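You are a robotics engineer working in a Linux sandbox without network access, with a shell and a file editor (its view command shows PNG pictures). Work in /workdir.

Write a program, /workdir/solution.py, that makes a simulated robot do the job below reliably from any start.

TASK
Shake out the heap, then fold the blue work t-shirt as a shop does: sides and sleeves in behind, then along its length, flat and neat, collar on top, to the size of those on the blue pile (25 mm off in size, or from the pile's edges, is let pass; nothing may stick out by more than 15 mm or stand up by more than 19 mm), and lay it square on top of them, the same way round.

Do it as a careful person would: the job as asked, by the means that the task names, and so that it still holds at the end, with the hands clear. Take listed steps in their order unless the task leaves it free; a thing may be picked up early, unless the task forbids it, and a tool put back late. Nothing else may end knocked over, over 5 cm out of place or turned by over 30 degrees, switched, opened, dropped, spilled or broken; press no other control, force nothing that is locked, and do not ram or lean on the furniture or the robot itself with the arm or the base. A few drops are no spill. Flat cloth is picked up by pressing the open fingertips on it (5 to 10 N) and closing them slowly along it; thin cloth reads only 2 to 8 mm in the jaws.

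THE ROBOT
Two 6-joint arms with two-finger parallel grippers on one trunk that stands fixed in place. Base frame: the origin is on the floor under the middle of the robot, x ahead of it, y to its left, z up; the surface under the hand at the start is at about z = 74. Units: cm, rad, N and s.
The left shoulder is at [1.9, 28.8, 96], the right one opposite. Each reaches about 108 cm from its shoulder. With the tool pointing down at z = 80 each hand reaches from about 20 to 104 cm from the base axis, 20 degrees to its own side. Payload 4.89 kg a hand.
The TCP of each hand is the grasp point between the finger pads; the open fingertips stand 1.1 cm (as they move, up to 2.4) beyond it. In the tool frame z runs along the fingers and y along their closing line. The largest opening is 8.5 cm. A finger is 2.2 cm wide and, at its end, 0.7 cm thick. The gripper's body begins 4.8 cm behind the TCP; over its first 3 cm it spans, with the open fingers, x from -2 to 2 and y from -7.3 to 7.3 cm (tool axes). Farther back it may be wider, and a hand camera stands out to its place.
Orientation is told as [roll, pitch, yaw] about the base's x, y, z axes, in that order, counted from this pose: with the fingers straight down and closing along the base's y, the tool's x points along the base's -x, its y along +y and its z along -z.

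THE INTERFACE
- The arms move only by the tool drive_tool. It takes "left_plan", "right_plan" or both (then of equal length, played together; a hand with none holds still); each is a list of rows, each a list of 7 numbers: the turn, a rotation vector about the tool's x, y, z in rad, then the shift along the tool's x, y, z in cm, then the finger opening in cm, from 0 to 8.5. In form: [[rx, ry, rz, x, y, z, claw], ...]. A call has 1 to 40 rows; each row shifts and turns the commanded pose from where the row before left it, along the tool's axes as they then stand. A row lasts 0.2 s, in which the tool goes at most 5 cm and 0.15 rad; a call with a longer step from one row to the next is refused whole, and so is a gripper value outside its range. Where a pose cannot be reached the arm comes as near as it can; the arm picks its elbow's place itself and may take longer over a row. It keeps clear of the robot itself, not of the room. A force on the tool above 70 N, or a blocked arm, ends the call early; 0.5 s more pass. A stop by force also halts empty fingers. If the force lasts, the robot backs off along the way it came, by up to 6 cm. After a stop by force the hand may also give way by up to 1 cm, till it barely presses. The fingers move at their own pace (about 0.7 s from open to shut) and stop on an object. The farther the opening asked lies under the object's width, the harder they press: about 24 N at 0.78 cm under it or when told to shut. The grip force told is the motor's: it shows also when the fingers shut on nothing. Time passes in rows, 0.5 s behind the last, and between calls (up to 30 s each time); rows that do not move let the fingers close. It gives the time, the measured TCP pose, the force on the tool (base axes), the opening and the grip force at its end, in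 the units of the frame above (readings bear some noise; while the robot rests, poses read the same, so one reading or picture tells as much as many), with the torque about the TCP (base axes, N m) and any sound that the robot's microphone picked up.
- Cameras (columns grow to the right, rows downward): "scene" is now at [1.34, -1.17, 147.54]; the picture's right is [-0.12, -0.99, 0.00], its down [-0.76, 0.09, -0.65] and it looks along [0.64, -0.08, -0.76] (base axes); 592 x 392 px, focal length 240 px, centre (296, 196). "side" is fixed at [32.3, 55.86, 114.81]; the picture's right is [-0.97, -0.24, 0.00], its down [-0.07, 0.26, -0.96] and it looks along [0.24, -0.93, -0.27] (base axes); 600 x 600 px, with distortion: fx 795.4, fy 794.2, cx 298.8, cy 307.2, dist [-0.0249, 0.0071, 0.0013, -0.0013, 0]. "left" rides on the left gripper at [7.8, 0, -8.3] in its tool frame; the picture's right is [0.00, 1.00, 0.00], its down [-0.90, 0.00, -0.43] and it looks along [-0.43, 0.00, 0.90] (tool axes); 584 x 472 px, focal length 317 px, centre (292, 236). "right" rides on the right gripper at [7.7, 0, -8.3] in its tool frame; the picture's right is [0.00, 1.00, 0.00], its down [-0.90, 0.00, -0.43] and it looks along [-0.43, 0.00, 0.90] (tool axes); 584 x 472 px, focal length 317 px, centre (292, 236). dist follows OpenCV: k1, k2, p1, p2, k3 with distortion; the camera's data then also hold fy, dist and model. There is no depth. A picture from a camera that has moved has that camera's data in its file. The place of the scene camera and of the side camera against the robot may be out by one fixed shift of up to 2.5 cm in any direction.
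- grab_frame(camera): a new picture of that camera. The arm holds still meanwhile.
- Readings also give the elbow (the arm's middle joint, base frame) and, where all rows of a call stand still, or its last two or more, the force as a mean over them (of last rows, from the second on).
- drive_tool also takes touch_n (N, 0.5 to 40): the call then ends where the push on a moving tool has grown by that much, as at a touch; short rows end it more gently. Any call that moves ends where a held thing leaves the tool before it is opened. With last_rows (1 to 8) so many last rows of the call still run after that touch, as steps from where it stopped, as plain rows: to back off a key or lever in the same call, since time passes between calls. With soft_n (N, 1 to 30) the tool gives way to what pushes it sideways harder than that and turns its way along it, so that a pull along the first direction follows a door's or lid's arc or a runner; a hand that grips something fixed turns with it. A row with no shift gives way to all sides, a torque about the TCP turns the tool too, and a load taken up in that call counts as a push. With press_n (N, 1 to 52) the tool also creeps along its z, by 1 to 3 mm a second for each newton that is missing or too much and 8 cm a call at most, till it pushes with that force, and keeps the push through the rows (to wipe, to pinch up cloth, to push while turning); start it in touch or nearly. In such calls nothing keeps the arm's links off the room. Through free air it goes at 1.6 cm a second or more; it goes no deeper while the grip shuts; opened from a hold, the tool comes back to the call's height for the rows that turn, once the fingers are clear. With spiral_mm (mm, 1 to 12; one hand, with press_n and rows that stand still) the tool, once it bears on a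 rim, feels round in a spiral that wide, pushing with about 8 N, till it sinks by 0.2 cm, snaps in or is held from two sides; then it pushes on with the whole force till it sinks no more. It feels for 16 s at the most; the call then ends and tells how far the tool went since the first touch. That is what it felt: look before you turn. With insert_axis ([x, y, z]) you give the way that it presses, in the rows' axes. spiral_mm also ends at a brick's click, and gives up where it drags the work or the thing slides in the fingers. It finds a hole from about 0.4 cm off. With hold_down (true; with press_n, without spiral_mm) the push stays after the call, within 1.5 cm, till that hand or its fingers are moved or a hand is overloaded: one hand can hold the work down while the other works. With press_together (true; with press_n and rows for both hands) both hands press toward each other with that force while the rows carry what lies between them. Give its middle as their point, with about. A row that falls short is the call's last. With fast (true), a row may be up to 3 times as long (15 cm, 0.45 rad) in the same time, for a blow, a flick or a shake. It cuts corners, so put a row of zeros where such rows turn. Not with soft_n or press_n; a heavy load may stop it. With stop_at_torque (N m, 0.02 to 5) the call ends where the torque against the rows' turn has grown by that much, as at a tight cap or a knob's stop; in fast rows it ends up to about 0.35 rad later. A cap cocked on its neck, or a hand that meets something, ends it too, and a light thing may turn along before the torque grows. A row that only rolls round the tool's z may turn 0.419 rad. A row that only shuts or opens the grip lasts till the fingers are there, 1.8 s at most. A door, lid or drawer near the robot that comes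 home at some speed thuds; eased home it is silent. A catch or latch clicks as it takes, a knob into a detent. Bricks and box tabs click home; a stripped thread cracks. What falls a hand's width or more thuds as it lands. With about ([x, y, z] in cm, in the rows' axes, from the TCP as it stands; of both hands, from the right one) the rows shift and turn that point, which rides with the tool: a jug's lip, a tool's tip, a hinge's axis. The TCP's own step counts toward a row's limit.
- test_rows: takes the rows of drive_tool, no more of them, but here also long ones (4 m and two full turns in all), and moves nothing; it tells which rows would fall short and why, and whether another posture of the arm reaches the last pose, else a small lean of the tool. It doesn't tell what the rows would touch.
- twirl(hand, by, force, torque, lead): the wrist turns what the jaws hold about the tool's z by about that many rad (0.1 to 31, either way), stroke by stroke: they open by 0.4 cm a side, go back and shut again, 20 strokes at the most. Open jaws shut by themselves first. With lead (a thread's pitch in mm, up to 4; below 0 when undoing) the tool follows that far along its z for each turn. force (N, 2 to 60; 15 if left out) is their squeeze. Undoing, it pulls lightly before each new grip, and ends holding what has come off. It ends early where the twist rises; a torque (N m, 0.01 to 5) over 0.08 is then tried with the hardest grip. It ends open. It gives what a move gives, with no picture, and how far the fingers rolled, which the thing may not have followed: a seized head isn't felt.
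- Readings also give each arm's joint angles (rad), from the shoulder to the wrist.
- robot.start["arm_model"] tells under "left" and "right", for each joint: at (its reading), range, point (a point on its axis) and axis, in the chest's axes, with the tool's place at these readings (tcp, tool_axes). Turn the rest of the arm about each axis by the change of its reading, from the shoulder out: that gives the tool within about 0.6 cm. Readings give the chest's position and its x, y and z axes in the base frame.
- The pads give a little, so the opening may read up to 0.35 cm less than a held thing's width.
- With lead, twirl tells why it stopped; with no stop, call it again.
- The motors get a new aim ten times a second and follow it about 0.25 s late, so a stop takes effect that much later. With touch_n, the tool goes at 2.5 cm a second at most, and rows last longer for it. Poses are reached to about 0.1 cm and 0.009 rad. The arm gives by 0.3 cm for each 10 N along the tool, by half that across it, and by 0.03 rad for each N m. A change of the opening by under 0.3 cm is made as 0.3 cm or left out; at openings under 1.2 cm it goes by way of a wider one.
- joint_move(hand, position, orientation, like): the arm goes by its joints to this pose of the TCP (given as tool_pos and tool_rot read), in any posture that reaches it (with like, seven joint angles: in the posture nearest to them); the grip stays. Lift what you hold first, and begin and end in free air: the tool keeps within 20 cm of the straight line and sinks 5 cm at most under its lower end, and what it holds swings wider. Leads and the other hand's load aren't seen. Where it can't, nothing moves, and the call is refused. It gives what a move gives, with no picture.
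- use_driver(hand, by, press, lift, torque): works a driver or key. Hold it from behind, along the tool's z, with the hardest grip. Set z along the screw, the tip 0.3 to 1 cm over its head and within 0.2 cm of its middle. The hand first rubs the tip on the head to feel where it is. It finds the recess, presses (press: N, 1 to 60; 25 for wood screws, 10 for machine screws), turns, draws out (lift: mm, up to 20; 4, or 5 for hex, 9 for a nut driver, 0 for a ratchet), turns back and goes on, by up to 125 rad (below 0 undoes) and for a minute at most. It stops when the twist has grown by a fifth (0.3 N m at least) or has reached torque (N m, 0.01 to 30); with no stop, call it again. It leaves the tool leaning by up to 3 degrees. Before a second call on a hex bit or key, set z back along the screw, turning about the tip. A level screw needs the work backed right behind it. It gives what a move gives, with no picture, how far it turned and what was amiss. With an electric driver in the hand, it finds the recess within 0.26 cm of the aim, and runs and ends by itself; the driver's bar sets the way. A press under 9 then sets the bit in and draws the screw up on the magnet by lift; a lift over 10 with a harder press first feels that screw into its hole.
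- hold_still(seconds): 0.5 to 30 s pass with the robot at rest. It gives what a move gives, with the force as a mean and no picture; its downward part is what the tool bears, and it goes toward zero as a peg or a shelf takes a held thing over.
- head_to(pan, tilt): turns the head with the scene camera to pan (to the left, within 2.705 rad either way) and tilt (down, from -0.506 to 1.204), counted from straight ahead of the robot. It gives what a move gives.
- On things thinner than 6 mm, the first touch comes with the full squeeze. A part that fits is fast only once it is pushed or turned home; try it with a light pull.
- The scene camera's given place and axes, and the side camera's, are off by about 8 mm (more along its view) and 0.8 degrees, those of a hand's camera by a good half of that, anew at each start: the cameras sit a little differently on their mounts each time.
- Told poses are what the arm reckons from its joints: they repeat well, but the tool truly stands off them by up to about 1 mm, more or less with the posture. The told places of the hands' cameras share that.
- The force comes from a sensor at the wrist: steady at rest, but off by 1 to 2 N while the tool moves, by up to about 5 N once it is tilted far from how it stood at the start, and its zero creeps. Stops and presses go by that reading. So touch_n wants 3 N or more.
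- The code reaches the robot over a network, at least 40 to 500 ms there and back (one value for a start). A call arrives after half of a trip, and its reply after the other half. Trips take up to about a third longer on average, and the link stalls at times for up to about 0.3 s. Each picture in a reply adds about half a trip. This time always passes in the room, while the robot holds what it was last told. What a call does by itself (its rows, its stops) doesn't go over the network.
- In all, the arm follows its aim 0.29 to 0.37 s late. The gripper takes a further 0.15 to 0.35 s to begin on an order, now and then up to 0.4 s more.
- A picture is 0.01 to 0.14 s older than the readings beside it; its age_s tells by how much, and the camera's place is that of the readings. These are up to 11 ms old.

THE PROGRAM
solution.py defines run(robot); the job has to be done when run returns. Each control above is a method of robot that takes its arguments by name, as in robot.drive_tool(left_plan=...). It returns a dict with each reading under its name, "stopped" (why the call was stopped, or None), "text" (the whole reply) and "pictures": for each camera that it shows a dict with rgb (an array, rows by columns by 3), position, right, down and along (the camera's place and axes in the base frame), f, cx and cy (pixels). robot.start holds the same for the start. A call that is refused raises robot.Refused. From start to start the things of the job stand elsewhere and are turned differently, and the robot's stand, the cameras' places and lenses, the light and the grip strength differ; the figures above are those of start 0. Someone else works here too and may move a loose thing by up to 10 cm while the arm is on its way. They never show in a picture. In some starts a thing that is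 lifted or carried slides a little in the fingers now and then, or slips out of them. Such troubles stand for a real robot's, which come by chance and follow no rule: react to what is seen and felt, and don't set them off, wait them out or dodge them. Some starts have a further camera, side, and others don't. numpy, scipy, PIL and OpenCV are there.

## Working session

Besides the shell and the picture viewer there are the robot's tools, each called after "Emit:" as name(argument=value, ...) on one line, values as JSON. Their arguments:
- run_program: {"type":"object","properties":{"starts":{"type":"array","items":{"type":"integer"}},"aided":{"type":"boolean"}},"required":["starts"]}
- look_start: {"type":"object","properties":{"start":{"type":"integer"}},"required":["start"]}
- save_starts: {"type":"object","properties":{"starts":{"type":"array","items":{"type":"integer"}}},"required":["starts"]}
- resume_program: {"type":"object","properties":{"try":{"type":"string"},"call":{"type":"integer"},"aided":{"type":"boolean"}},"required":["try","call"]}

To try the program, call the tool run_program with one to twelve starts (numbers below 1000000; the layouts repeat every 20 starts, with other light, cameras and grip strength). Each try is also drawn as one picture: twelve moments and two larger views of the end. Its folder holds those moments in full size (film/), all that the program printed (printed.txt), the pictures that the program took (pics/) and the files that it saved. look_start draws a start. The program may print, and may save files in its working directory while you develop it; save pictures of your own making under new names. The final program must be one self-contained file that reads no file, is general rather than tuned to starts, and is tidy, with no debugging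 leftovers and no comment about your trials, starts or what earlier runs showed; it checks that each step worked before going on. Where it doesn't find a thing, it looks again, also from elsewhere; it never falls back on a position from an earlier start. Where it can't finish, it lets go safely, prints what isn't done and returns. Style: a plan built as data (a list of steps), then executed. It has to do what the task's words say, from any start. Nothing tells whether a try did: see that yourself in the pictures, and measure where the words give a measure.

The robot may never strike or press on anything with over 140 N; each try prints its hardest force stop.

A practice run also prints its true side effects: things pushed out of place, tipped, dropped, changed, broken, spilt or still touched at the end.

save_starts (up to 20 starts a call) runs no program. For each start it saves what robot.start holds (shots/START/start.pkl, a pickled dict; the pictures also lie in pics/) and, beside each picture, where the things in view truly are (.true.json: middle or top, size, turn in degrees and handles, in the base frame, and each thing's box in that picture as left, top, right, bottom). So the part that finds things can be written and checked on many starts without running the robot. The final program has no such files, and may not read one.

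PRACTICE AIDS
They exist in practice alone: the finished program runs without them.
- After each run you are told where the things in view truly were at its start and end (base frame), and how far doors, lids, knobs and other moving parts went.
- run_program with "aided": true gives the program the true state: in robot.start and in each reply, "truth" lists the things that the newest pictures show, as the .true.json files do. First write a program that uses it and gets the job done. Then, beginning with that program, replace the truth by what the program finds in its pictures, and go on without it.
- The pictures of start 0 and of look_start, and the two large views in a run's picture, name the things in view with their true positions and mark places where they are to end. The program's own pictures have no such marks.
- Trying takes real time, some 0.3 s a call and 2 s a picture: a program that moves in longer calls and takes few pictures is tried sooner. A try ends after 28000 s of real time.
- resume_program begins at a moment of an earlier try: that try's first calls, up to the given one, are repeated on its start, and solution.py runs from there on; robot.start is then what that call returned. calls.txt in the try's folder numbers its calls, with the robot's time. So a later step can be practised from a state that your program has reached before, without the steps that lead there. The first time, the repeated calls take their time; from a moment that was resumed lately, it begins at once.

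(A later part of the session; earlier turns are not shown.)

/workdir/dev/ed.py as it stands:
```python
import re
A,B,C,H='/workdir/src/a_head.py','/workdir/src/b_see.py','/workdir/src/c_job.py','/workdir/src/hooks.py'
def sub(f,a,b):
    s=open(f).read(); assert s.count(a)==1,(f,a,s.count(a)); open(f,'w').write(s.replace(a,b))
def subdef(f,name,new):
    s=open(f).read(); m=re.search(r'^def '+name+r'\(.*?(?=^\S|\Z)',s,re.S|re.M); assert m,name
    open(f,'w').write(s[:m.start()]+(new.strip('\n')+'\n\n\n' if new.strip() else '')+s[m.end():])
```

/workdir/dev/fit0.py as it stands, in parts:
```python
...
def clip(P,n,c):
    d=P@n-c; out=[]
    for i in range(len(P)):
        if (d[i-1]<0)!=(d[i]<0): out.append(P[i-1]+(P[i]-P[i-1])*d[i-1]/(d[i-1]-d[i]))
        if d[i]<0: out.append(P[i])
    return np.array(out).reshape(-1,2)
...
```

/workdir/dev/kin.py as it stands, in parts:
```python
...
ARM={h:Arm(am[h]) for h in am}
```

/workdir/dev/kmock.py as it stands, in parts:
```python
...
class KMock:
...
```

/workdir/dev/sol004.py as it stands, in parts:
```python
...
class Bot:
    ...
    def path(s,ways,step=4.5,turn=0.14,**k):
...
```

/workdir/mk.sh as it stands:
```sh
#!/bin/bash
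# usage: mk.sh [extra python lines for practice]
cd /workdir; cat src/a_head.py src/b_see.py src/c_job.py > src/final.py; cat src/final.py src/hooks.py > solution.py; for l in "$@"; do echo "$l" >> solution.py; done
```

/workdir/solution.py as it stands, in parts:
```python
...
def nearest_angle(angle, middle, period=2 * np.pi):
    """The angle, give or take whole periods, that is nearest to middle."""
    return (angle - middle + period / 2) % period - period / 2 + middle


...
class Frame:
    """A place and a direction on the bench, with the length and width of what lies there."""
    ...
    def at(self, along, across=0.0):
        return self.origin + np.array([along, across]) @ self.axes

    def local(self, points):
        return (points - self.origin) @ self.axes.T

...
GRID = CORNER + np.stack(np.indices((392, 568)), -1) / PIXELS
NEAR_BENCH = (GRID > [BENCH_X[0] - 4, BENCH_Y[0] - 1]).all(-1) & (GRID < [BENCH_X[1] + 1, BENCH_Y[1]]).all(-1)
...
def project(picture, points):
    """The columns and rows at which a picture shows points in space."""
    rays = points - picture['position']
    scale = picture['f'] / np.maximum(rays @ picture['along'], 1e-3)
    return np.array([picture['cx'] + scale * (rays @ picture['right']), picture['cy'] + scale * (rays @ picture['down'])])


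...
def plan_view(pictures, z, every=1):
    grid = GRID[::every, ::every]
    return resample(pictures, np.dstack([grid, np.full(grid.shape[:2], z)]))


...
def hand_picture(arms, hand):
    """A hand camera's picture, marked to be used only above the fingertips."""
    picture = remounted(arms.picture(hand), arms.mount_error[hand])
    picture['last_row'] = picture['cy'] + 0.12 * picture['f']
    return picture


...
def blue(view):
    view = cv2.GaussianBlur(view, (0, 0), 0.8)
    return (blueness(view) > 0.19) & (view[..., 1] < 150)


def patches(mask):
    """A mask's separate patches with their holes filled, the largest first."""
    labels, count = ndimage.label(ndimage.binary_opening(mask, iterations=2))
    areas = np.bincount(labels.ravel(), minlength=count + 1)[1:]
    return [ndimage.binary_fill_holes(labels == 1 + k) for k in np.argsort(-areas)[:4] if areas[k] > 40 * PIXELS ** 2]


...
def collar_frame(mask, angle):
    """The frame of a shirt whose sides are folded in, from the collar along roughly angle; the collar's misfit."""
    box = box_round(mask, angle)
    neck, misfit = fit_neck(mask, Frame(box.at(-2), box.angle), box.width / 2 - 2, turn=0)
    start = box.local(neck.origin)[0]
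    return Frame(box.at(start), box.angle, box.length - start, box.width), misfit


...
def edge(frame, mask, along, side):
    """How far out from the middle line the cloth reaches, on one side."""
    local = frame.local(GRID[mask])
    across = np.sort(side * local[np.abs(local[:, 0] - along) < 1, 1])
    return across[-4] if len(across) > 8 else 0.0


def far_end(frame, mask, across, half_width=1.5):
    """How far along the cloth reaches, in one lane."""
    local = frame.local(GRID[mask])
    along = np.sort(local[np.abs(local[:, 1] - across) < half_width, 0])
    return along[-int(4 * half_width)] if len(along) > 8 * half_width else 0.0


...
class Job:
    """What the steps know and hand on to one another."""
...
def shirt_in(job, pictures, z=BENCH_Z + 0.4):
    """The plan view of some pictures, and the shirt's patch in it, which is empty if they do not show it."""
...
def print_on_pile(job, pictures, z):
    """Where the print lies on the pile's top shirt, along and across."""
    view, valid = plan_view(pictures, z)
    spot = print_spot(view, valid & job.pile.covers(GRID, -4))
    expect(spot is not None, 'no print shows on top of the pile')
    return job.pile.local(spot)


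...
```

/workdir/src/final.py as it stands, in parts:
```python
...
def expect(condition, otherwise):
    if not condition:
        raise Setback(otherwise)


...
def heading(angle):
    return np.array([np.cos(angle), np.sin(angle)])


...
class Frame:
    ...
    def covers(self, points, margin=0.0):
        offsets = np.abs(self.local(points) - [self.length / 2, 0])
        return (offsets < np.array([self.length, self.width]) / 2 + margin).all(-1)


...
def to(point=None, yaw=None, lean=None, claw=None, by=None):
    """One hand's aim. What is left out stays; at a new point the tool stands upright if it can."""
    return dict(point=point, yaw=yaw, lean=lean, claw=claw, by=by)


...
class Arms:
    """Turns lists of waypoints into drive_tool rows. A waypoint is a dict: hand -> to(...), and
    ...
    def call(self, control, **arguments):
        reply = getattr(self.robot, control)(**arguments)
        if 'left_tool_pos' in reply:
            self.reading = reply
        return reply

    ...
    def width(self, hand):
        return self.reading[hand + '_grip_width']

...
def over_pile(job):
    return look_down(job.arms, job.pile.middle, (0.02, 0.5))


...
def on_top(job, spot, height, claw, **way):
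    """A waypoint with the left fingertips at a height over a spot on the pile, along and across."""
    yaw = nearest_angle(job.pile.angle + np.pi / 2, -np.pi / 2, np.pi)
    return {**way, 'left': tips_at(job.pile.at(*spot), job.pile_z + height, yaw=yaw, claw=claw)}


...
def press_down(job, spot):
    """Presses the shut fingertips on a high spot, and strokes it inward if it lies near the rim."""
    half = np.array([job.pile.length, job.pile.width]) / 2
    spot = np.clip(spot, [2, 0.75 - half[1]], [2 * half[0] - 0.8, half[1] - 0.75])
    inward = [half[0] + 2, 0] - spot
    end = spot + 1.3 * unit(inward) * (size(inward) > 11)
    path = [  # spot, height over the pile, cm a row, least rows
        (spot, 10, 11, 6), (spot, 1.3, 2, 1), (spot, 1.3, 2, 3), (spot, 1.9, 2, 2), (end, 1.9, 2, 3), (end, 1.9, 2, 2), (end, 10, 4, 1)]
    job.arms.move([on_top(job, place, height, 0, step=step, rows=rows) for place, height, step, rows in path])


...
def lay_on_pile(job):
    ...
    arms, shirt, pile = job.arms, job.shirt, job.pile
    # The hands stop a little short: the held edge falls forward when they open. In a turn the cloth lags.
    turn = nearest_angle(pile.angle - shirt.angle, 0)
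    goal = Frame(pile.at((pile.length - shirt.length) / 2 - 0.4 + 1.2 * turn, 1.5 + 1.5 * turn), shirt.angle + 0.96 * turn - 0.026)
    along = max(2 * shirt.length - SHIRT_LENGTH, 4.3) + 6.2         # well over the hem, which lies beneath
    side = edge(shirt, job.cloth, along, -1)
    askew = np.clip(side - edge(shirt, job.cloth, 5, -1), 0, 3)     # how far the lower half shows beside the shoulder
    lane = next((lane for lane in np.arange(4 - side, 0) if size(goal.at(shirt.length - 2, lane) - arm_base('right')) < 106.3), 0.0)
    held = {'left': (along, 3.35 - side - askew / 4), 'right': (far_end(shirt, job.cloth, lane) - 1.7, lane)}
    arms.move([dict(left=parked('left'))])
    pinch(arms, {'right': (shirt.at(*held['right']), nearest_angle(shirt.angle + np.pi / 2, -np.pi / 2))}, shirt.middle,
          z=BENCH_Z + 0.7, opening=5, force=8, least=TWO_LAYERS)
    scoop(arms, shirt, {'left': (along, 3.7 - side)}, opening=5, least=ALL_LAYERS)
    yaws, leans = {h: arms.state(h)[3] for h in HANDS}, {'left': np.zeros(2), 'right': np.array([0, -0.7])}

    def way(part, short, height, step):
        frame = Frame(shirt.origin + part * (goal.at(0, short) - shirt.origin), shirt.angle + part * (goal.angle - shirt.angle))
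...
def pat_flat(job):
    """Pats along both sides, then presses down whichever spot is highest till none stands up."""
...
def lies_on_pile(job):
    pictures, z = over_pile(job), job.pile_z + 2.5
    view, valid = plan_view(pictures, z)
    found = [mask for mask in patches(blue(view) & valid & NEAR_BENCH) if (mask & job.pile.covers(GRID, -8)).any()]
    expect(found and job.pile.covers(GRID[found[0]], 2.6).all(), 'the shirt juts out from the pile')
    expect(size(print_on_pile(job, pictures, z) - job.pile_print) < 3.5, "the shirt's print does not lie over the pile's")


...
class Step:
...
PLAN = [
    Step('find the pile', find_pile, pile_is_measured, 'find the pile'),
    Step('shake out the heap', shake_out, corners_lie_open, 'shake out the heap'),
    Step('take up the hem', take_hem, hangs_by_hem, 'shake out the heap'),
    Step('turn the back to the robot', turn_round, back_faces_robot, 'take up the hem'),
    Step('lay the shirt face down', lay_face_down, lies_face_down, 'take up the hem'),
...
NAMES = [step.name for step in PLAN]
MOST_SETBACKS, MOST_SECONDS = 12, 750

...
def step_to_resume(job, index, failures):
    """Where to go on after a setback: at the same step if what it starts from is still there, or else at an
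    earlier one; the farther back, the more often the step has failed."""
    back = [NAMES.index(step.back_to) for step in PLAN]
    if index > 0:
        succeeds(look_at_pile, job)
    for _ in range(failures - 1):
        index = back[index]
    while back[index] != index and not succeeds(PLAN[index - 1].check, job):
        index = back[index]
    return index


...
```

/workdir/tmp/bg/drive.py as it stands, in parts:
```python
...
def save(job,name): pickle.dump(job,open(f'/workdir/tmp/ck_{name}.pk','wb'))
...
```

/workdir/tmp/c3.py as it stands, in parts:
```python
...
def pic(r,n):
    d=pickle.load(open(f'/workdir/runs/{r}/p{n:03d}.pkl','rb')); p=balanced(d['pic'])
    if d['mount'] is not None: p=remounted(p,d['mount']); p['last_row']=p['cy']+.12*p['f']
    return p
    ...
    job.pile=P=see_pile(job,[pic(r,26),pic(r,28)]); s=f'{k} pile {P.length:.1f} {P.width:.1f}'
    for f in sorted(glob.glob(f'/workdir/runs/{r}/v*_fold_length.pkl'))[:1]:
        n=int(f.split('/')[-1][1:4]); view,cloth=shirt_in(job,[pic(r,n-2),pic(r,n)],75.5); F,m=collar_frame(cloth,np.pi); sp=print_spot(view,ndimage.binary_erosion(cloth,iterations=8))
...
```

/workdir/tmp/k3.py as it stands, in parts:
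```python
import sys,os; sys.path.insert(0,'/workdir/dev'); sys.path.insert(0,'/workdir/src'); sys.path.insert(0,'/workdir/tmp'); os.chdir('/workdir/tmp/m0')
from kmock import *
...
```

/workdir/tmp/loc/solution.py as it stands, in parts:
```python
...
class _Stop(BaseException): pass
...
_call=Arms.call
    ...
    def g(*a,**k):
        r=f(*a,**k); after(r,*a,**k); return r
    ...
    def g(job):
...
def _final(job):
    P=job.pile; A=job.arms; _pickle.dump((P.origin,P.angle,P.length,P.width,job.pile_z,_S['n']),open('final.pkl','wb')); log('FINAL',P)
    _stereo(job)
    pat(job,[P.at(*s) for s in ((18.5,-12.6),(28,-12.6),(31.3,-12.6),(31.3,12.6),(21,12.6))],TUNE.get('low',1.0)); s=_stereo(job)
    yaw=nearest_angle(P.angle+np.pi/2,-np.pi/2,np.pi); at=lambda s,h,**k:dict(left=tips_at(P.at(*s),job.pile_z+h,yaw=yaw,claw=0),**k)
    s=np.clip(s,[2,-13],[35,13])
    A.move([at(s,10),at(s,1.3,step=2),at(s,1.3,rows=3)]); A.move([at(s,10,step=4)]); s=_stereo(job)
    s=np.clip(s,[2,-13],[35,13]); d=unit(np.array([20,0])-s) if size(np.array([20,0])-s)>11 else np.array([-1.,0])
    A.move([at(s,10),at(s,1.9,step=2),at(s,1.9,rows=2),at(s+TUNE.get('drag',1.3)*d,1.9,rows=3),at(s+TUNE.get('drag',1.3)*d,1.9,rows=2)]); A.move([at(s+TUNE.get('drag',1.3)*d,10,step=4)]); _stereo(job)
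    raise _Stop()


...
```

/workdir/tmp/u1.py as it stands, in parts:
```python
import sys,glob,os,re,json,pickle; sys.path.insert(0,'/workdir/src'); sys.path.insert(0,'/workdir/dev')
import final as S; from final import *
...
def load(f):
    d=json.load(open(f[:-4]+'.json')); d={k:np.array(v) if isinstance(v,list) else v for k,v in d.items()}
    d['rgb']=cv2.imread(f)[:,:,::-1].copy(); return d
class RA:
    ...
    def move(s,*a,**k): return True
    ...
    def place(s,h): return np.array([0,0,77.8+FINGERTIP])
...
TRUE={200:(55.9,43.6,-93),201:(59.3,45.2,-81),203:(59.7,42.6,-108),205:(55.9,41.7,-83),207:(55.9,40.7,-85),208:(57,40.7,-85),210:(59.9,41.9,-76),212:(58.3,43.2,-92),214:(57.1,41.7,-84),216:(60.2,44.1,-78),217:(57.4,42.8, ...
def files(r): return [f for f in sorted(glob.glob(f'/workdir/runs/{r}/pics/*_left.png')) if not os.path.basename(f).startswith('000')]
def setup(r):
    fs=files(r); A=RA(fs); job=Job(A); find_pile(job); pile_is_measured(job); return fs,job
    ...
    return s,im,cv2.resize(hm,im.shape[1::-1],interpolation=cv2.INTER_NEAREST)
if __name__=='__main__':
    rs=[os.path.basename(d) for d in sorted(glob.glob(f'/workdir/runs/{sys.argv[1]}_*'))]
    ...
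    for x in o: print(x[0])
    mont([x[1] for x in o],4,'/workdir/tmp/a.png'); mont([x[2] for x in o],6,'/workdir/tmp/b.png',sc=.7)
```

View /workdir/runs/026_start219/film.png

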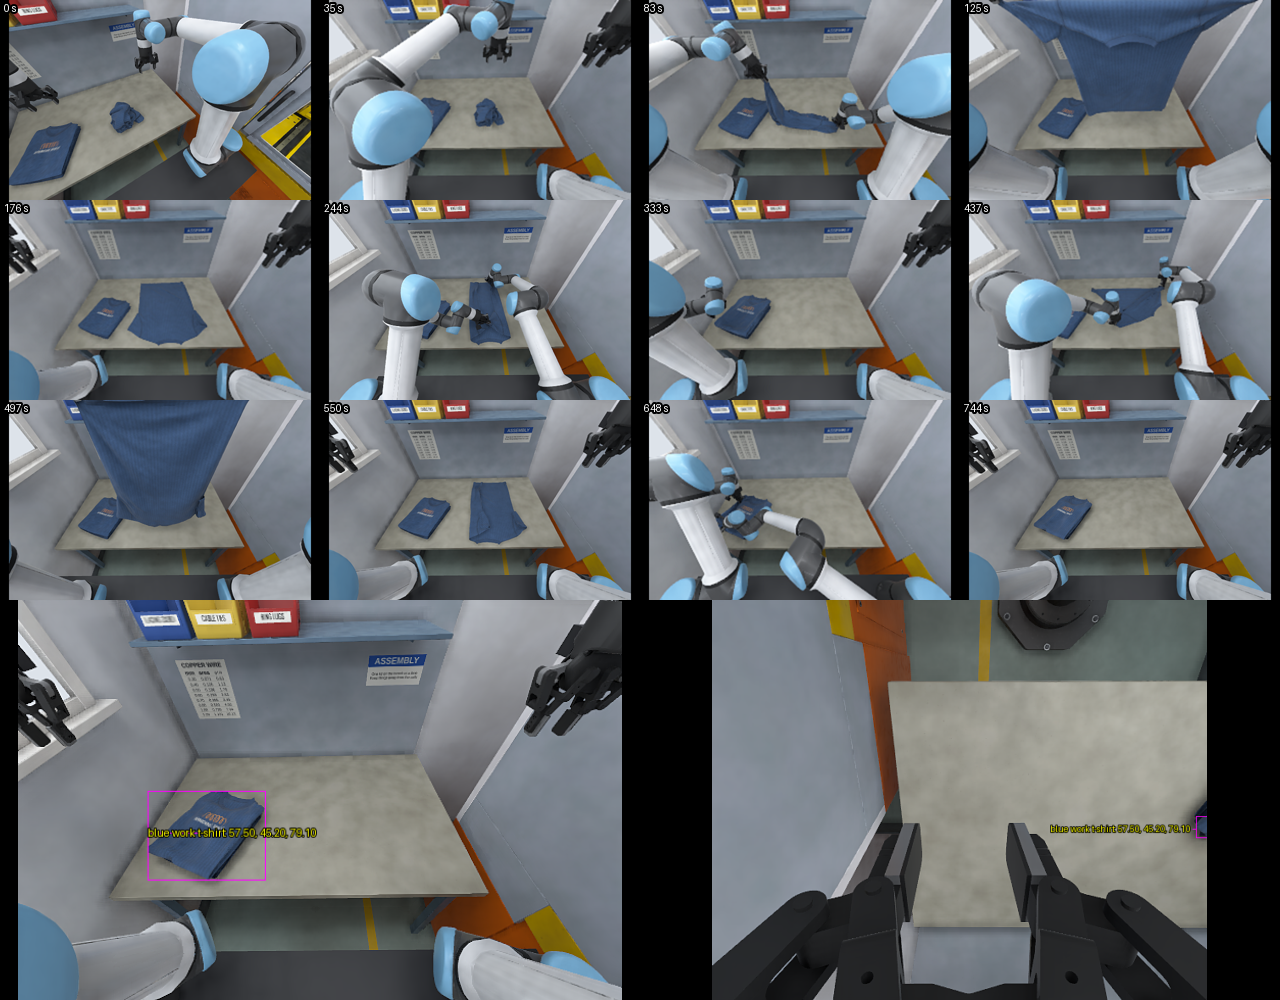

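View /workdir/runs/026_start205/film.png

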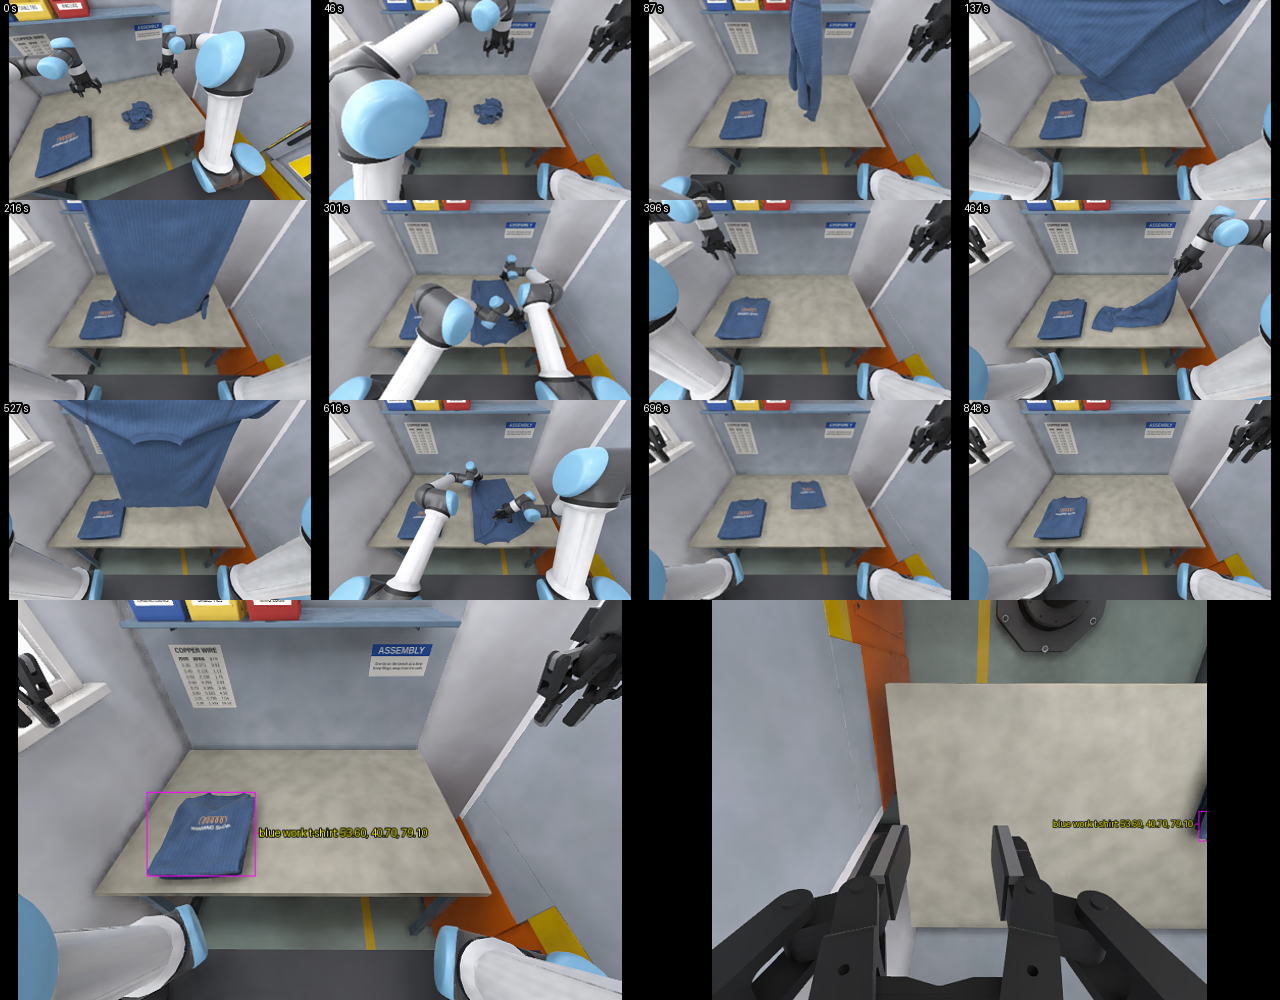

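```bash
cd /workdir; cat > tmp/u3.py <<'EOF'
import sys; sys.path.insert(0,'/workdir/tmp')
from u1 import *
from c3 import pic
def meas(job,ps):
    P=job.pile; T=Frame(P.at(-.7),P.angle,37.2,28.6); v,ok=plan_view(ps,79.7); M=patches(blue(v)&ok&NEAR_BENCH)[0]
    c=[(edge(T,M,al,1)-edge(T,M,al,-1))/2 for al in (7,20,34)]; f=[far_end(T,M,x)-37.2 for x in (-11,11)]
    try: pr=print_on_pile(job,ps,80.3)-job.pile_print
    except Setback: pr=[np.nan]*2
    return np.r_[c,f,-T.local(GRID[M])[:,0].min(),pr]
def bench(job,ps):
    _,c=shirt_in(job,ps,75.5); F,m=collar_frame(c,np.pi); al=max(2*F.length-68,4.3)+6.2; side=edge(F,c,al,-1)
    return np.r_[np.degrees(nearest_angle(job.pile.angle-F.angle,0)),np.clip(side-edge(F,c,5,-1),0,3),side,F.length,F.width]
def new(r):
    fs,job=setup(r); A=job.arms; out=[]; D=[json.load(open(f[:-4]+'.json')) for f in fs]
    def hp(i,j): A.fs=fs[i:j]; return [hand_picture(A,'left') for _ in range(j-i)]
    sv=[i for i,d in enumerate(D) if abs(d['position'][0]-53)<1 and abs(d['position'][1]+9)<1]
    i=sv[-1]; b=bench(job,hp(i-1,i+1)); out=[np.r_[26,int(r[9:]),b,meas(job,hp(i+3,i+5))],np.r_[27,int(r[9:]),b,meas(job,hp(len(fs)-2,len(fs)))]]
    if '205' in r:
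        k=[i for i in range(len(D)-4) if i in sv and i+1 not in sv and all(D[j]['position'][1]>30 and D[j]['position'][2]>124 for j in range(i+1,i+5))]
        for i in k[:1]: out.append(np.r_[28,205,bench(job,hp(i-1,i+1)),meas(job,hp(i+3,i+5))]); cv2.imwrite('/workdir/tmp/b.png',np.hstack([cv2.imread(fs[j]) for j in (i,i+3,i+4)]))
    return out
def old(r):
    R=f'/workdir/runs/{r}/'
    if not os.path.exists(R+'final.pkl'): return []
    job=Job(None); o,a,l,w,z,n=pickle.load(open(R+'final.pkl','rb')); job.pile=Frame(o,a,l,w); job.pile_z=z; L=open(R+'log.txt').read()
    job.pile_print=np.array(json.loads(re.findall(r'  print (\S+)',L)[0])); m=int(sorted(glob.glob(R+'v*_fold_length.pkl'))[-1].split('/')[-1][1:4])
    try: return [np.r_[int(r[:3]),int(r[9:]),bench(job,[pic(r,m-2),pic(r,m)]),meas(job,[pic(r,n-2),pic(r,n)])]]
    except Exception as e: print(r,e); return []
def any_(r): return new(r) if r.startswith('026') else old(r)
if __name__=='__main__':
    rs=[os.path.basename(d) for k in ('024','025','026') for d in sorted(glob.glob(f'/workdir/runs/{k}_*'))]
    o=np.array([x for y in Pool(4).map(any_,rs) for x in y]); np.save('/workdir/tmp/u3.npy',o)
    print('run n | turn askew side L W | centre 7,20,34 | fold -11,11 | collar | print')
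    for k in (24,25,26,27,28): x=o[o[:,0]==k]; print(x); print('mean',np.nanmean(x,0))
EOF
python tmp/u3.py; for k in 024 025; do grep -h "goal = Frame\|held = {" $(ls runs/${k}_*/solution.py | head -1); done
```

```text
run n | turn askew side L W | centre 7,20,34 | fold -11,11 | collar | print
[[ 24.   101.     6.5    0.    15.08  36.77  30.68  -0.44   0.03   0.18  -0.04   0.1   -0.89  -0.38   0.31]
 [ 24.   102.   -10.5    1.34  13.72  35.66  29.04   0.47   0.15  -0.07  -1.18  -0.94  -1.1   -0.01  -0.26]
 [ 24.   103.   -23.5    0.64  15.36  38.    30.63  -0.34  -0.63  -0.11  -0.89  -1.75   0.55  -2.79  -0.89]
 [ 24.   104.     8.     0.54  14.75  36.53  29.84  -0.51  -0.5    0.25  -0.48  -1.76   0.14  -1.8   -0.76]
 [ 24.   107.     0.     0.23  14.65  36.22  29.61   0.23   0.23   0.59  -0.45  -0.97  -0.63  -0.69   0.88]
 [ 24.   109.     5.5    0.45  13.81  36.96  28.02   0.66  -0.03  -0.25   0.15   0.81  -1.31  -0.72  -0.06]
 [ 24.   115.     3.5    0.77  13.82  35.67  29.72   0.22  -0.01  -0.48  -1.05  -0.71  -0.75  -0.63   0.33]
 [ 24.   116.     6.5    0.62  13.62  36.67  28.33   0.12   0.15   0.1   -0.51  -0.44  -0.42  -0.46   0.63]
 [ 24.   119.   -15.5    1.15  14.99  36.46  29.77   1.35   0.73   0.62  -0.62  -1.09  -0.39  -1.22   1.11]
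 [ 24.   123.   -25.5    1.13  14.41  38.15  30.    -0.31  -0.45  -0.03  -0.85  -1.13   0.66  -1.68  -0.81]
 [ 24.   139.   -14.5    2.63  14.72  36.45  29.73   2.07   1.41   0.12  -0.6    1.38  -1.08   0.49   2.98]]
mean [ 24.   112.55  -5.41   0.86  14.45  36.69  29.58   0.32   0.1    0.08  -0.59  -0.59  -0.47  -0.9    0.31]
[[ 25.   100.    -6.     1.09  13.65  36.7   28.1   -1.13  -0.6   -0.13  -0.59  -1.75   0.54  -1.57  -0.57]
 [ 25.   108.     2.     0.76  14.22  35.97  29.17   0.07   0.27   0.01  -0.47  -0.92  -1.22   0.64   1.48]
 [ 25.   111.   -12.     0.91  13.74  37.32  28.33  -0.11  -0.28  -0.12  -0.78  -1.89   0.51  -1.32  -0.39]
 [ 25.   112.    -8.     1.73  13.58  36.82  28.21  -0.55  -0.35  -0.12  -1.39  -1.89   0.81  -2.2    0.3 ]
 [ 25.   113.     4.5    3.    15.14  37.09  29.86  -1.2   -0.9   -0.01  -0.69  -1.73   0.52  -2.88  -0.81]
 [ 25.   114.     3.5    0.66  13.57  34.37  27.47  -0.08   0.36   0.25  -1.94  -1.74  -0.3   -1.17   1.07]
 [ 25.   117.    -6.5    0.    14.4   36.62  29.03  -0.07  -0.17  -0.16  -0.65  -1.04  -0.26  -0.57  -0.31]
 [ 25.   118.     7.     1.12  14.63  36.78  29.89  -0.76  -0.29   0.19  -0.08  -1.33  -0.17  -1.43  -0.1 ]
 [ 25.   159.   -19.     1.    12.88  36.    28.09   0.23   0.12   0.34  -1.07  -1.97  -0.23  -0.52   0.57]]
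mean [ 25.   116.89  -3.83   1.14  13.98  36.41  28.68  -0.4   -0.2    0.03  -0.85  -1.58   0.02  -1.22   0.14]
[[ 26.   200.    -4.     1.36  15.03  36.98  29.7    0.25   0.56   0.55  -0.5   -0.66  -0.68  -0.22   0.93]
 [ 26.   201.     8.5    2.75  14.5   37.48  28.85   1.13   0.5   -0.25   0.12   0.98  -0.46  -0.63   1.38]
 [ 26.   203.   -22.5    1.43  14.33  36.01  29.26  -0.95  -0.46   0.15  -1.09  -1.7   -0.21  -1.81   0.46]
 [ 26.   205.     3.5    0.67  13.97  36.56  28.47   0.93   0.68  -0.81  -1.27   1.07  -0.53  -0.14   1.88]
 [ 26.   207.     3.     0.66  14.32  36.75  28.92   0.54   0.14  -0.21  -0.12   0.07  -1.06   0.02   0.95]
 [ 26.   208.    -5.5    0.99  13.55  37.62  29.1    0.4    0.3   -0.13  -0.54   0.08  -0.45  -0.73   0.72]
 [ 26.   210.     4.5    0.44  13.72  36.5   27.84   1.15   0.85   0.49  -0.7    0.54  -0.68  -0.55   0.78]
 [ 26.   212.    -6.     1.08  13.65  38.13  28.08   0.31   0.23  -0.39   0.18   0.23  -0.49  -1.12   0.03]
 [ 26.   214.     0.5    1.76  13.85  36.37  28.82   0.89   0.81   0.31  -0.89  -0.81  -0.39  -0.96   1.7 ]
 [ 26.   216.     7.5    0.68  14.44  36.19  29.04   0.63   0.23   0.35  -0.53  -0.81  -1.32   0.82   0.2 ]
 [ 26.   217.    -0.5    0.61  12.89  37.55  28.58   0.79   0.72   0.5   -0.76  -0.49  -0.08  -1.78   1.43]
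 [ 26.   219.   -19.     0.66  14.05  38.12  28.75   1.44   0.86  -0.23   0.42   1.7   -1.31  -0.15   1.07]]
mean [ 26.   209.33  -2.5    1.09  14.02  37.02  28.78   0.63   0.45   0.03  -0.47   0.02  -0.64  -0.6    0.96]
[[ 27.   200.    -4.     1.36  15.03  36.98  29.7    0.15   0.55   0.54  -0.44  -0.41  -0.7   -0.15   1.06]
 [ 27.   201.     8.5    2.75  14.5   37.48  28.85   1.08   0.47  -0.26   0.09   1.09  -0.46  -0.62   1.36]
 [ 27.   203.   -22.5    1.43  14.33  36.01  29.26  -0.95  -0.3    0.07  -1.08  -1.71  -0.26  -1.83   0.38]
 [ 27.   205.     3.5    0.67  13.97  36.56  28.47   0.92   0.65  -0.81  -1.06   1.1   -0.53  -0.08   1.9 ]
 [ 27.   207.     3.     0.66  14.32  36.75  28.92   0.54   0.12  -0.36   0.07   0.23  -1.06  -0.02   0.79]
 [ 27.   208.    -5.5    0.99  13.55  37.62  29.1    0.41   0.27  -0.21  -0.54   0.13  -0.45  -0.87   1.01]
 [ 27.   210.     4.5    0.44  13.72  36.5   27.84   1.16   0.79   0.37  -0.87   0.5   -0.68  -0.51   0.91]
 [ 27.   212.    -6.     1.08  13.65  38.13  28.08   0.32   0.13  -0.39   0.19   0.42  -0.49  -1.11   0.27]
 [ 27.   214.     0.5    1.76  13.85  36.37  28.82   0.9    0.8    0.3   -1.03  -0.86  -0.41  -1.07   1.67]
 [ 27.   216.     7.5    0.68  14.44  36.19  29.04   0.66   0.21   0.22  -0.73  -0.8   -1.12   0.75   0.3 ]
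 [ 27.   217.    -0.5    0.61  12.89  37.55  28.58   0.78   0.71   0.47  -0.76  -0.26  -0.09  -1.67   1.49]
 [ 27.   219.   -19.     0.66  14.05  38.12  28.75   1.47   0.86  -0.31   0.42   1.63  -1.38  -0.13   1.17]]
mean [ 27.   209.33  -2.5    1.09  14.02  37.02  28.78   0.62   0.44  -0.03  -0.48   0.09  -0.64  -0.61   1.03]
[[ 28.   205.     7.5    0.75  14.25  35.67  28.85   1.41   1.04  -0.1   -0.84   1.07  -1.07   0.32   3.75]]
mean [ 28.   205.     7.5    0.75  14.25  35.67  28.85   1.41   1.04  -0.1   -0.84   1.07  -1.07   0.32   3.75]
    goal = Frame(pile.at((pile.length - shirt.length) / 2 - 0.4 + 2.5 * turn, 1.5 + 1.5 * turn), shirt.angle + 0.96 * turn - 0.026)
    held = {'left': (along, 2.9 - side), 'right': (far_end(shirt, job.cloth, lane) - 1.7, lane)}
    goal = Frame(pile.at((pile.length - shirt.length) / 2 - 0.65 + 1.2 * turn, 1.5 + 1.5 * turn), shirt.angle + 0.96 * turn - 0.026)
    held = {'left': (along, 3.25 - side - askew / 2), 'right': (far_end(shirt, job.cloth, lane) - 1.7, lane)}
```

```bash
cd /workdir; cp solution.py tmp/final_026.py; cat > tmp/e31.py <<'EOF'
import sys; sys.path.insert(0,'/workdir/dev')
from ed import *
sub(C,"3.35 - side - askew / 4","3.1 - side - askew / 4")
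sub(C,"job.pile.covers(GRID[found[0]], 2.6)","job.pile.covers(GRID[found[0]], 2.4)")
sub(C,"MOST_SETBACKS, MOST_SECONDS = 12, 750","MOST_SETBACKS, MOST_SECONDS = 12, 1500")
subdef(C,'pat','''
def dab(job, waypoints):
    """Plays a light press on the pile. Nothing is meant to be held, so cloth leaving the fingers only cuts it short."""
    try:
        job.arms.move(waypoints)
    except Setback as reason:
        expect('left the tool' in str(reason), reason)
        job.arms.move([dict(left=to(by=[0, 0, 8]))])


def pat(job, spots, low):
    """Presses the open fingertips lightly on spots of the shirt on the pile."""
    for spot in spots:
        dab(job, [on_top(job, spot, height, 6, step=step, rows=2) for height, step in ((10, 11), (low, 3), (low, 3), (10, 4))])
''')
sub(C,"    job.arms.move([on_top(job, place, height, 0,","    dab(job, [on_top(job, place, height, 0,")
EOF
python tmp/e31.py && ./mk.sh && diff tmp/final_026.py src/final.py; python tmp/k3.py
cat > tmp/u4.py <<'EOF'
import sys; sys.path.insert(0,'/workdir/tmp')
from u1 import *
fs,job=setup('026_start219'); D=[json.load(open(f[:-4]+'.json')) for f in fs]
z=D[2]['position'][2]-46; print('z',z,[round(d['position'][2],2) for d in D[2:10]]); P=job.pile
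open('/workdir/solution.py','w').write(open('/workdir/src/final.py').read()+f'''

_run=run; _call=Arms.call
def _logged(s,name,**k):
    o=_call(s,name,**k)
    if o.get('stopped'): print('stop at',s.reading['t'],o['stopped'],s.place('left'),s.width('left'))
    return o
Arms.call=_logged
def _setup(job):
    job.pile=Frame(np.array({P.origin.tolist()}),{float(P.angle)},{float(P.length)},{float(P.width)}); job.pile_z={z}
    job.pile_print=np.array({job.pile_print.tolist()}); job.arms.mount_error['left']=np.array({job.arms.mount_error['left'].tolist()}); job.on_pile=True
_h=highest_spot
def highest_spot(job):
    r=_h(job); print('highest',r); return r
PLAN[:9]=[Step(n,_setup,lambda job:0,n) for n in NAMES[:9]]; MOST_SETBACKS=0
''')
EOF
python tmp/u4.py; tail -14 solution.py; python -c "import solution"; rm -rf __pycache__
```

```text
874a875,883
> def dab(job, waypoints):
>     """Plays a light press on the pile. Nothing is meant to be held, so cloth leaving the fingers only cuts it short."""
>     try:
>         job.arms.move(waypoints)
>     except Setback as reason:
>         expect('left the tool' in str(reason), reason)
>         job.arms.move([dict(left=to(by=[0, 0, 8]))])
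> 
> 
877,878c886,887
<     job.arms.move([on_top(job, spot, height, 6, step=step, rows=2)
<                    for spot in spots for height, step in ((10, 11), (low, 3), (low, 3), (10, 4))])
---
>     for spot in spots:
>         dab(job, [on_top(job, spot, height, 6, step=step, rows=2) for height, step in ((10, 11), (low, 3), (low, 3), (10, 4))])
889c898
<     job.arms.move([on_top(job, place, height, 0, step=step, rows=rows) for place, height, step, rows in path])
---
>     dab(job, [on_top(job, place, height, 0, step=step, rows=rows) for place, height, step, rows in path])
1034c1043
<     held = {'left': (along, 3.35 - side - askew / 4), 'right': (far_end(shirt, job.cloth, lane) - 1.7, lane)}
---
>     held = {'left': (along, 3.1 - side - askew / 4), 'right': (far_end(shirt, job.cloth, lane) - 1.7, lane)}
1164c1173
<     expect(found and job.pile.covers(GRID[found[0]], 2.6).all(), 'the shirt juts out from the pile')
---
>     expect(found and job.pile.covers(GRID[found[0]], 2.4).all(), 'the shirt juts out from the pile')
1196c1205
< MOST_SETBACKS, MOST_SECONDS = 12, 750
---
> MOST_SETBACKS, MOST_SECONDS = 12, 1500
== 19 (101.4, -3.2, 180.8, 37)
2.0 69.80000000000001
== 3 (104, 1.6, 192, 36)
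2.0 69.8
== 4 (104, -7, 176, 35)
call 8 ['<module>'] {'arms': (2, [3.4, 3.0, 4.0])}
2.0 69.39999999999999
== 1 (98, 2, 193, 38.5)
call 8 ['<module>'] {'arms': (23, [3.1, 3.0, 4.0])}
call 9 ['<module>'] {'arms': (0, [3.1, 3.0, 4.0])}
2.0 69.6
== 7 (103, 2, 178, 35)
2.0 69.60000000000001
z 77.8 [123.8, 123.74, 123.64, 101.5, 101.67, 121.74, 121.72, 121.66]

_run=run; _call=Arms.call
def _logged(s,name,**k):
    o=_call(s,name,**k)
    if o.get('stopped'): print('stop at',s.reading['t'],o['stopped'],s.place('left'),s.width('left'))
    return o
Arms.call=_logged
def _setup(job):
    job.pile=Frame(np.array([77.96842127712769, 39.11685291746839]),2.827433388230814,36.12038491141813,27.580634580236147); job.pile_z=77.8
    job.pile_print=np.array([16.615311610842607, -0.3690626627816494]); job.arms.mount_error['left']=np.array([0.28931050545785325, -0.1552591278625285, 0.5288865955664647, 0.003384961567029701, 0.001418097282802073, -0.011648998261645402]); job.on_pile=True
_h=highest_spot
def highest_spot(job):
    r=_h(job); print('highest',r); return r
PLAN[:9]=[Step(n,_setup,lambda job:0,n) for n in NAMES[:9]]; MOST_SETBACKS=0
```

Emit:
resume_program(try="026_start219", call=141, aided=false)

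```text
start 219: the program ran to its end; ended at 411 s after 53 calls; force stops 0; side effects: none; picture: runs/027_start219/film.png
truly, at the start (base frame, cm): blue work t-shirt middle [58.4, -4.5, 78.1], its own corners (two of the hem, then the upper outer ends) [[48.9, -5.8, 74.9], [59.2, -2.3, 74.1], [49.8, -15.2, 74.8], [50.8, 1.9, 74.1]], the middle of its top edge [69.0, -8.0, 74.4], 12% lying open; folded work t-shirt middle [60.7, 44.8, 76.9], turned -108.0 degrees; folded work t-shirt middle [60.7, 44.8, 74.9], turned -111.0 degrees
truly, at the end (base frame, cm): blue work t-shirt middle [58.4, 45.4, 79.1], its own corners (two of the hem, then the upper outer ends) [[70.1, 46.3, 78.7], [66.6, 38.1, 79.4], [62.6, 40.5, 78.4], [61.9, 50.7, 78.6]], the middle of its top edge [76.7, 38.2, 78.1], 30% lying open
highest (array([15.75,  2.  ]), np.float64(1.5))
highest (array([18.5 , -7.25]), np.float64(1.3000000000000114))
highest (array([15.5,  2.5]), np.float64(1.2000000000000028))
highest (array([ 32.75, -13.75]), np.float64(1.3000000000000114))
highest (array([15.5 ,  2.75]), np.float64(1.2000000000000028))
highest (array([16.,  3.]), np.float64(1.0999999999999943))
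The shirt lies folded on the pile.
```

```bash
cd /workdir; cp src/final.py solution.py; cmp src/final.py solution.py && echo same; tail -5 solution.py; cat runs/027_start219/printed.txt; ls runs/027_start219/pics | tail -12; diff tmp/final_026.py solution.py | grep -c '^[<>]'
```

```text
same
                failed.clear()
    succeeds(clear, job, HANDS)
    print('The shirt lies folded on the pile.')


highest (array([15.75,  2.  ]), np.float64(1.5))
highest (array([18.5 , -7.25]), np.float64(1.3000000000000114))
highest (array([15.5,  2.5]), np.float64(1.2000000000000028))
highest (array([ 32.75, -13.75]), np.float64(1.3000000000000114))
highest (array([15.5 ,  2.75]), np.float64(1.2000000000000028))
highest (array([16.,  3.]), np.float64(1.0999999999999943))
The shirt lies folded on the pile.
219_left.json
219_left.png
223_left.json
223_left.png
225_left.json
225_left.png
227_left.json
227_left.png
229_left.json
229_left.png
231_left.json
231_left.png
21
```

View /workdir/runs/027_start219/film.png

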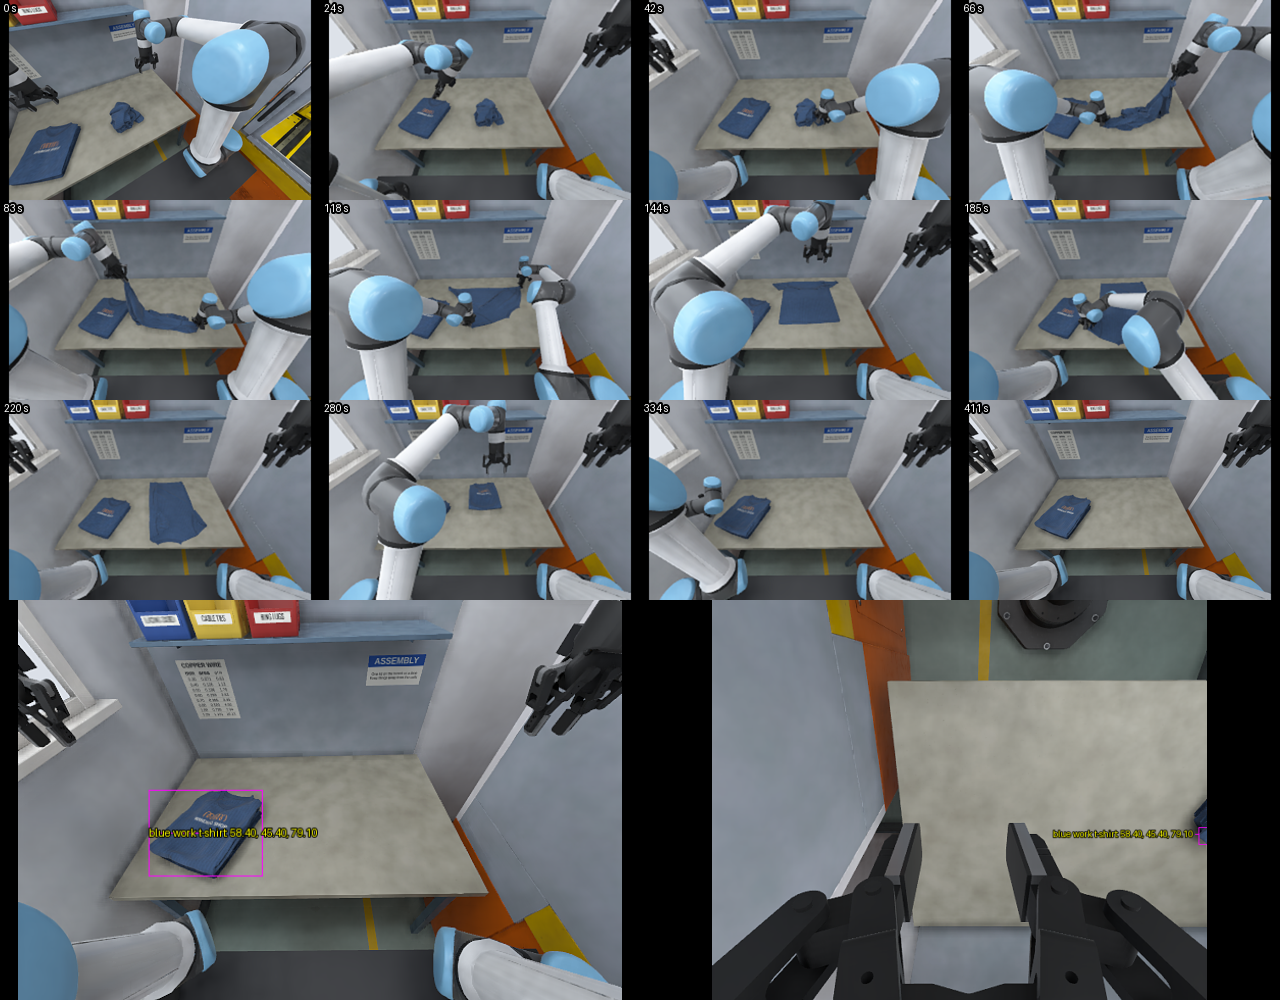

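```bash
cd /workdir; cat > tmp/k4.py <<'EOF'
import sys,os; sys.dont_write_bytecode=True
for p in ('/workdir/dev','/workdir/tmp','/workdir'): sys.path.insert(0,p)
os.chdir('/workdir/tmp/m0')
from kmock import *
import solution as S, lanes
print(S.__file__)
class M(KMock):
    why=None; at=(); k=0
    def rep(s,**k):
        o=KMock.rep(s,**k)
        for h in ARM: o[h+'_grip_width']=s.w[h]
        return o
    def drive_tool(s,**k):
        s.k+=1
        if s.k in s.at:
            k['left_plan']=k['left_plan'][:-2]; o=KMock.drive_tool(s,**k); o['stopped']=s.why; print('  stop at z',o['left_tool_pos'][2]); return o
        return KMock.drive_tool(s,**k)
def rel(p,g,l):
    h=np.ones(g.shape[:2]); h[146,20]=3; return h
S.relief=rel; S.hand_picture=lambda *a:0
for why,at in (('stopped in row 9 (left hand): the held thing left the tool; the commanded pose is now the measured one',(4,6,15)),('stopped in row 9 (left hand): force above 70 N',(4,))):
    t=lanes.PILES[19]; a=np.radians(t[1]+270); m=M(0,None); m.why,m.at=why,at; job=S.Job(S.Arms(m))
    job.pile=S.Frame(np.array(t[0][:2])-17.9*S.heading(a),a,35.8,27.5); job.pile_z=77.8; S.over_pile(job)
    try: S.pat_flat(job); print('went on to the end, calls',m.k)
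    except S.Setback as e: print('setback:',e)
EOF
python tmp/k4.py
cat > tmp/u5.py <<'EOF'
import sys; sys.path.insert(0,'/workdir/tmp')
from u1 import *
_,job=setup('026_start219'); fs=files('027_start219'); job.arms.fs=fs[-2:]; ps=over_pile(job)
a=np.radians(162); T=Frame(np.array([60.7,44.8])-18.6*heading(a),a,37.2,28.6)
v,ok=plan_view(ps,79.3); p=T.local(GRID[patches(blue(v)&ok&NEAR_BENCH)[0]])
print('beyond the pile: collar %.1f fold %.1f sides %.1f %.1f'%(-p[:,0].min(),p[:,0].max()-37.2,p[:,1].max()-14.3,-p[:,1].min()-14.3))
EOF
python tmp/u5.py; grep -n -i "truth\|pickle\|imwrite\|TUNE\|start [0-9]\|trial\|debug" solution.py; grep -n "print(" solution.py; cmp src/final.py solution.py && echo final in place
```

```text
/workdir/solution.py
  stop at z 83.83
  stop at z 83.79
  stop at z 104.57
setback: stopped in row 9 (left hand): the held thing left the tool; the commanded pose is now the measured one
  stop at z 83.83
setback: stopped in row 9 (left hand): force above 70 N
beyond the pile: collar -0.2 fold 0.6 sides 0.5 0.2
865:    print('The pictures do not show how high the shirt stands up.')
1238:            print(f'Could not {step.name}: {reason}')
1242:                print('Not done:', '; '.join(NAMES[index:]))
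1249:    print('The shirt lies folded on the pile.')
final in place
```

```bash
cd /workdir; sed -i 's/(4,6,15)/(4,6,14)/' tmp/k4.py; python tmp/k4.py; cmp src/final.py solution.py && echo final in place
```

```text
/workdir/solution.py
  stop at z 83.83
  stop at z 83.79
  stop at z 84.52
went on to the end, calls 34
  stop at z 83.83
setback: stopped in row 9 (left hand): force above 70 N
final in place
```

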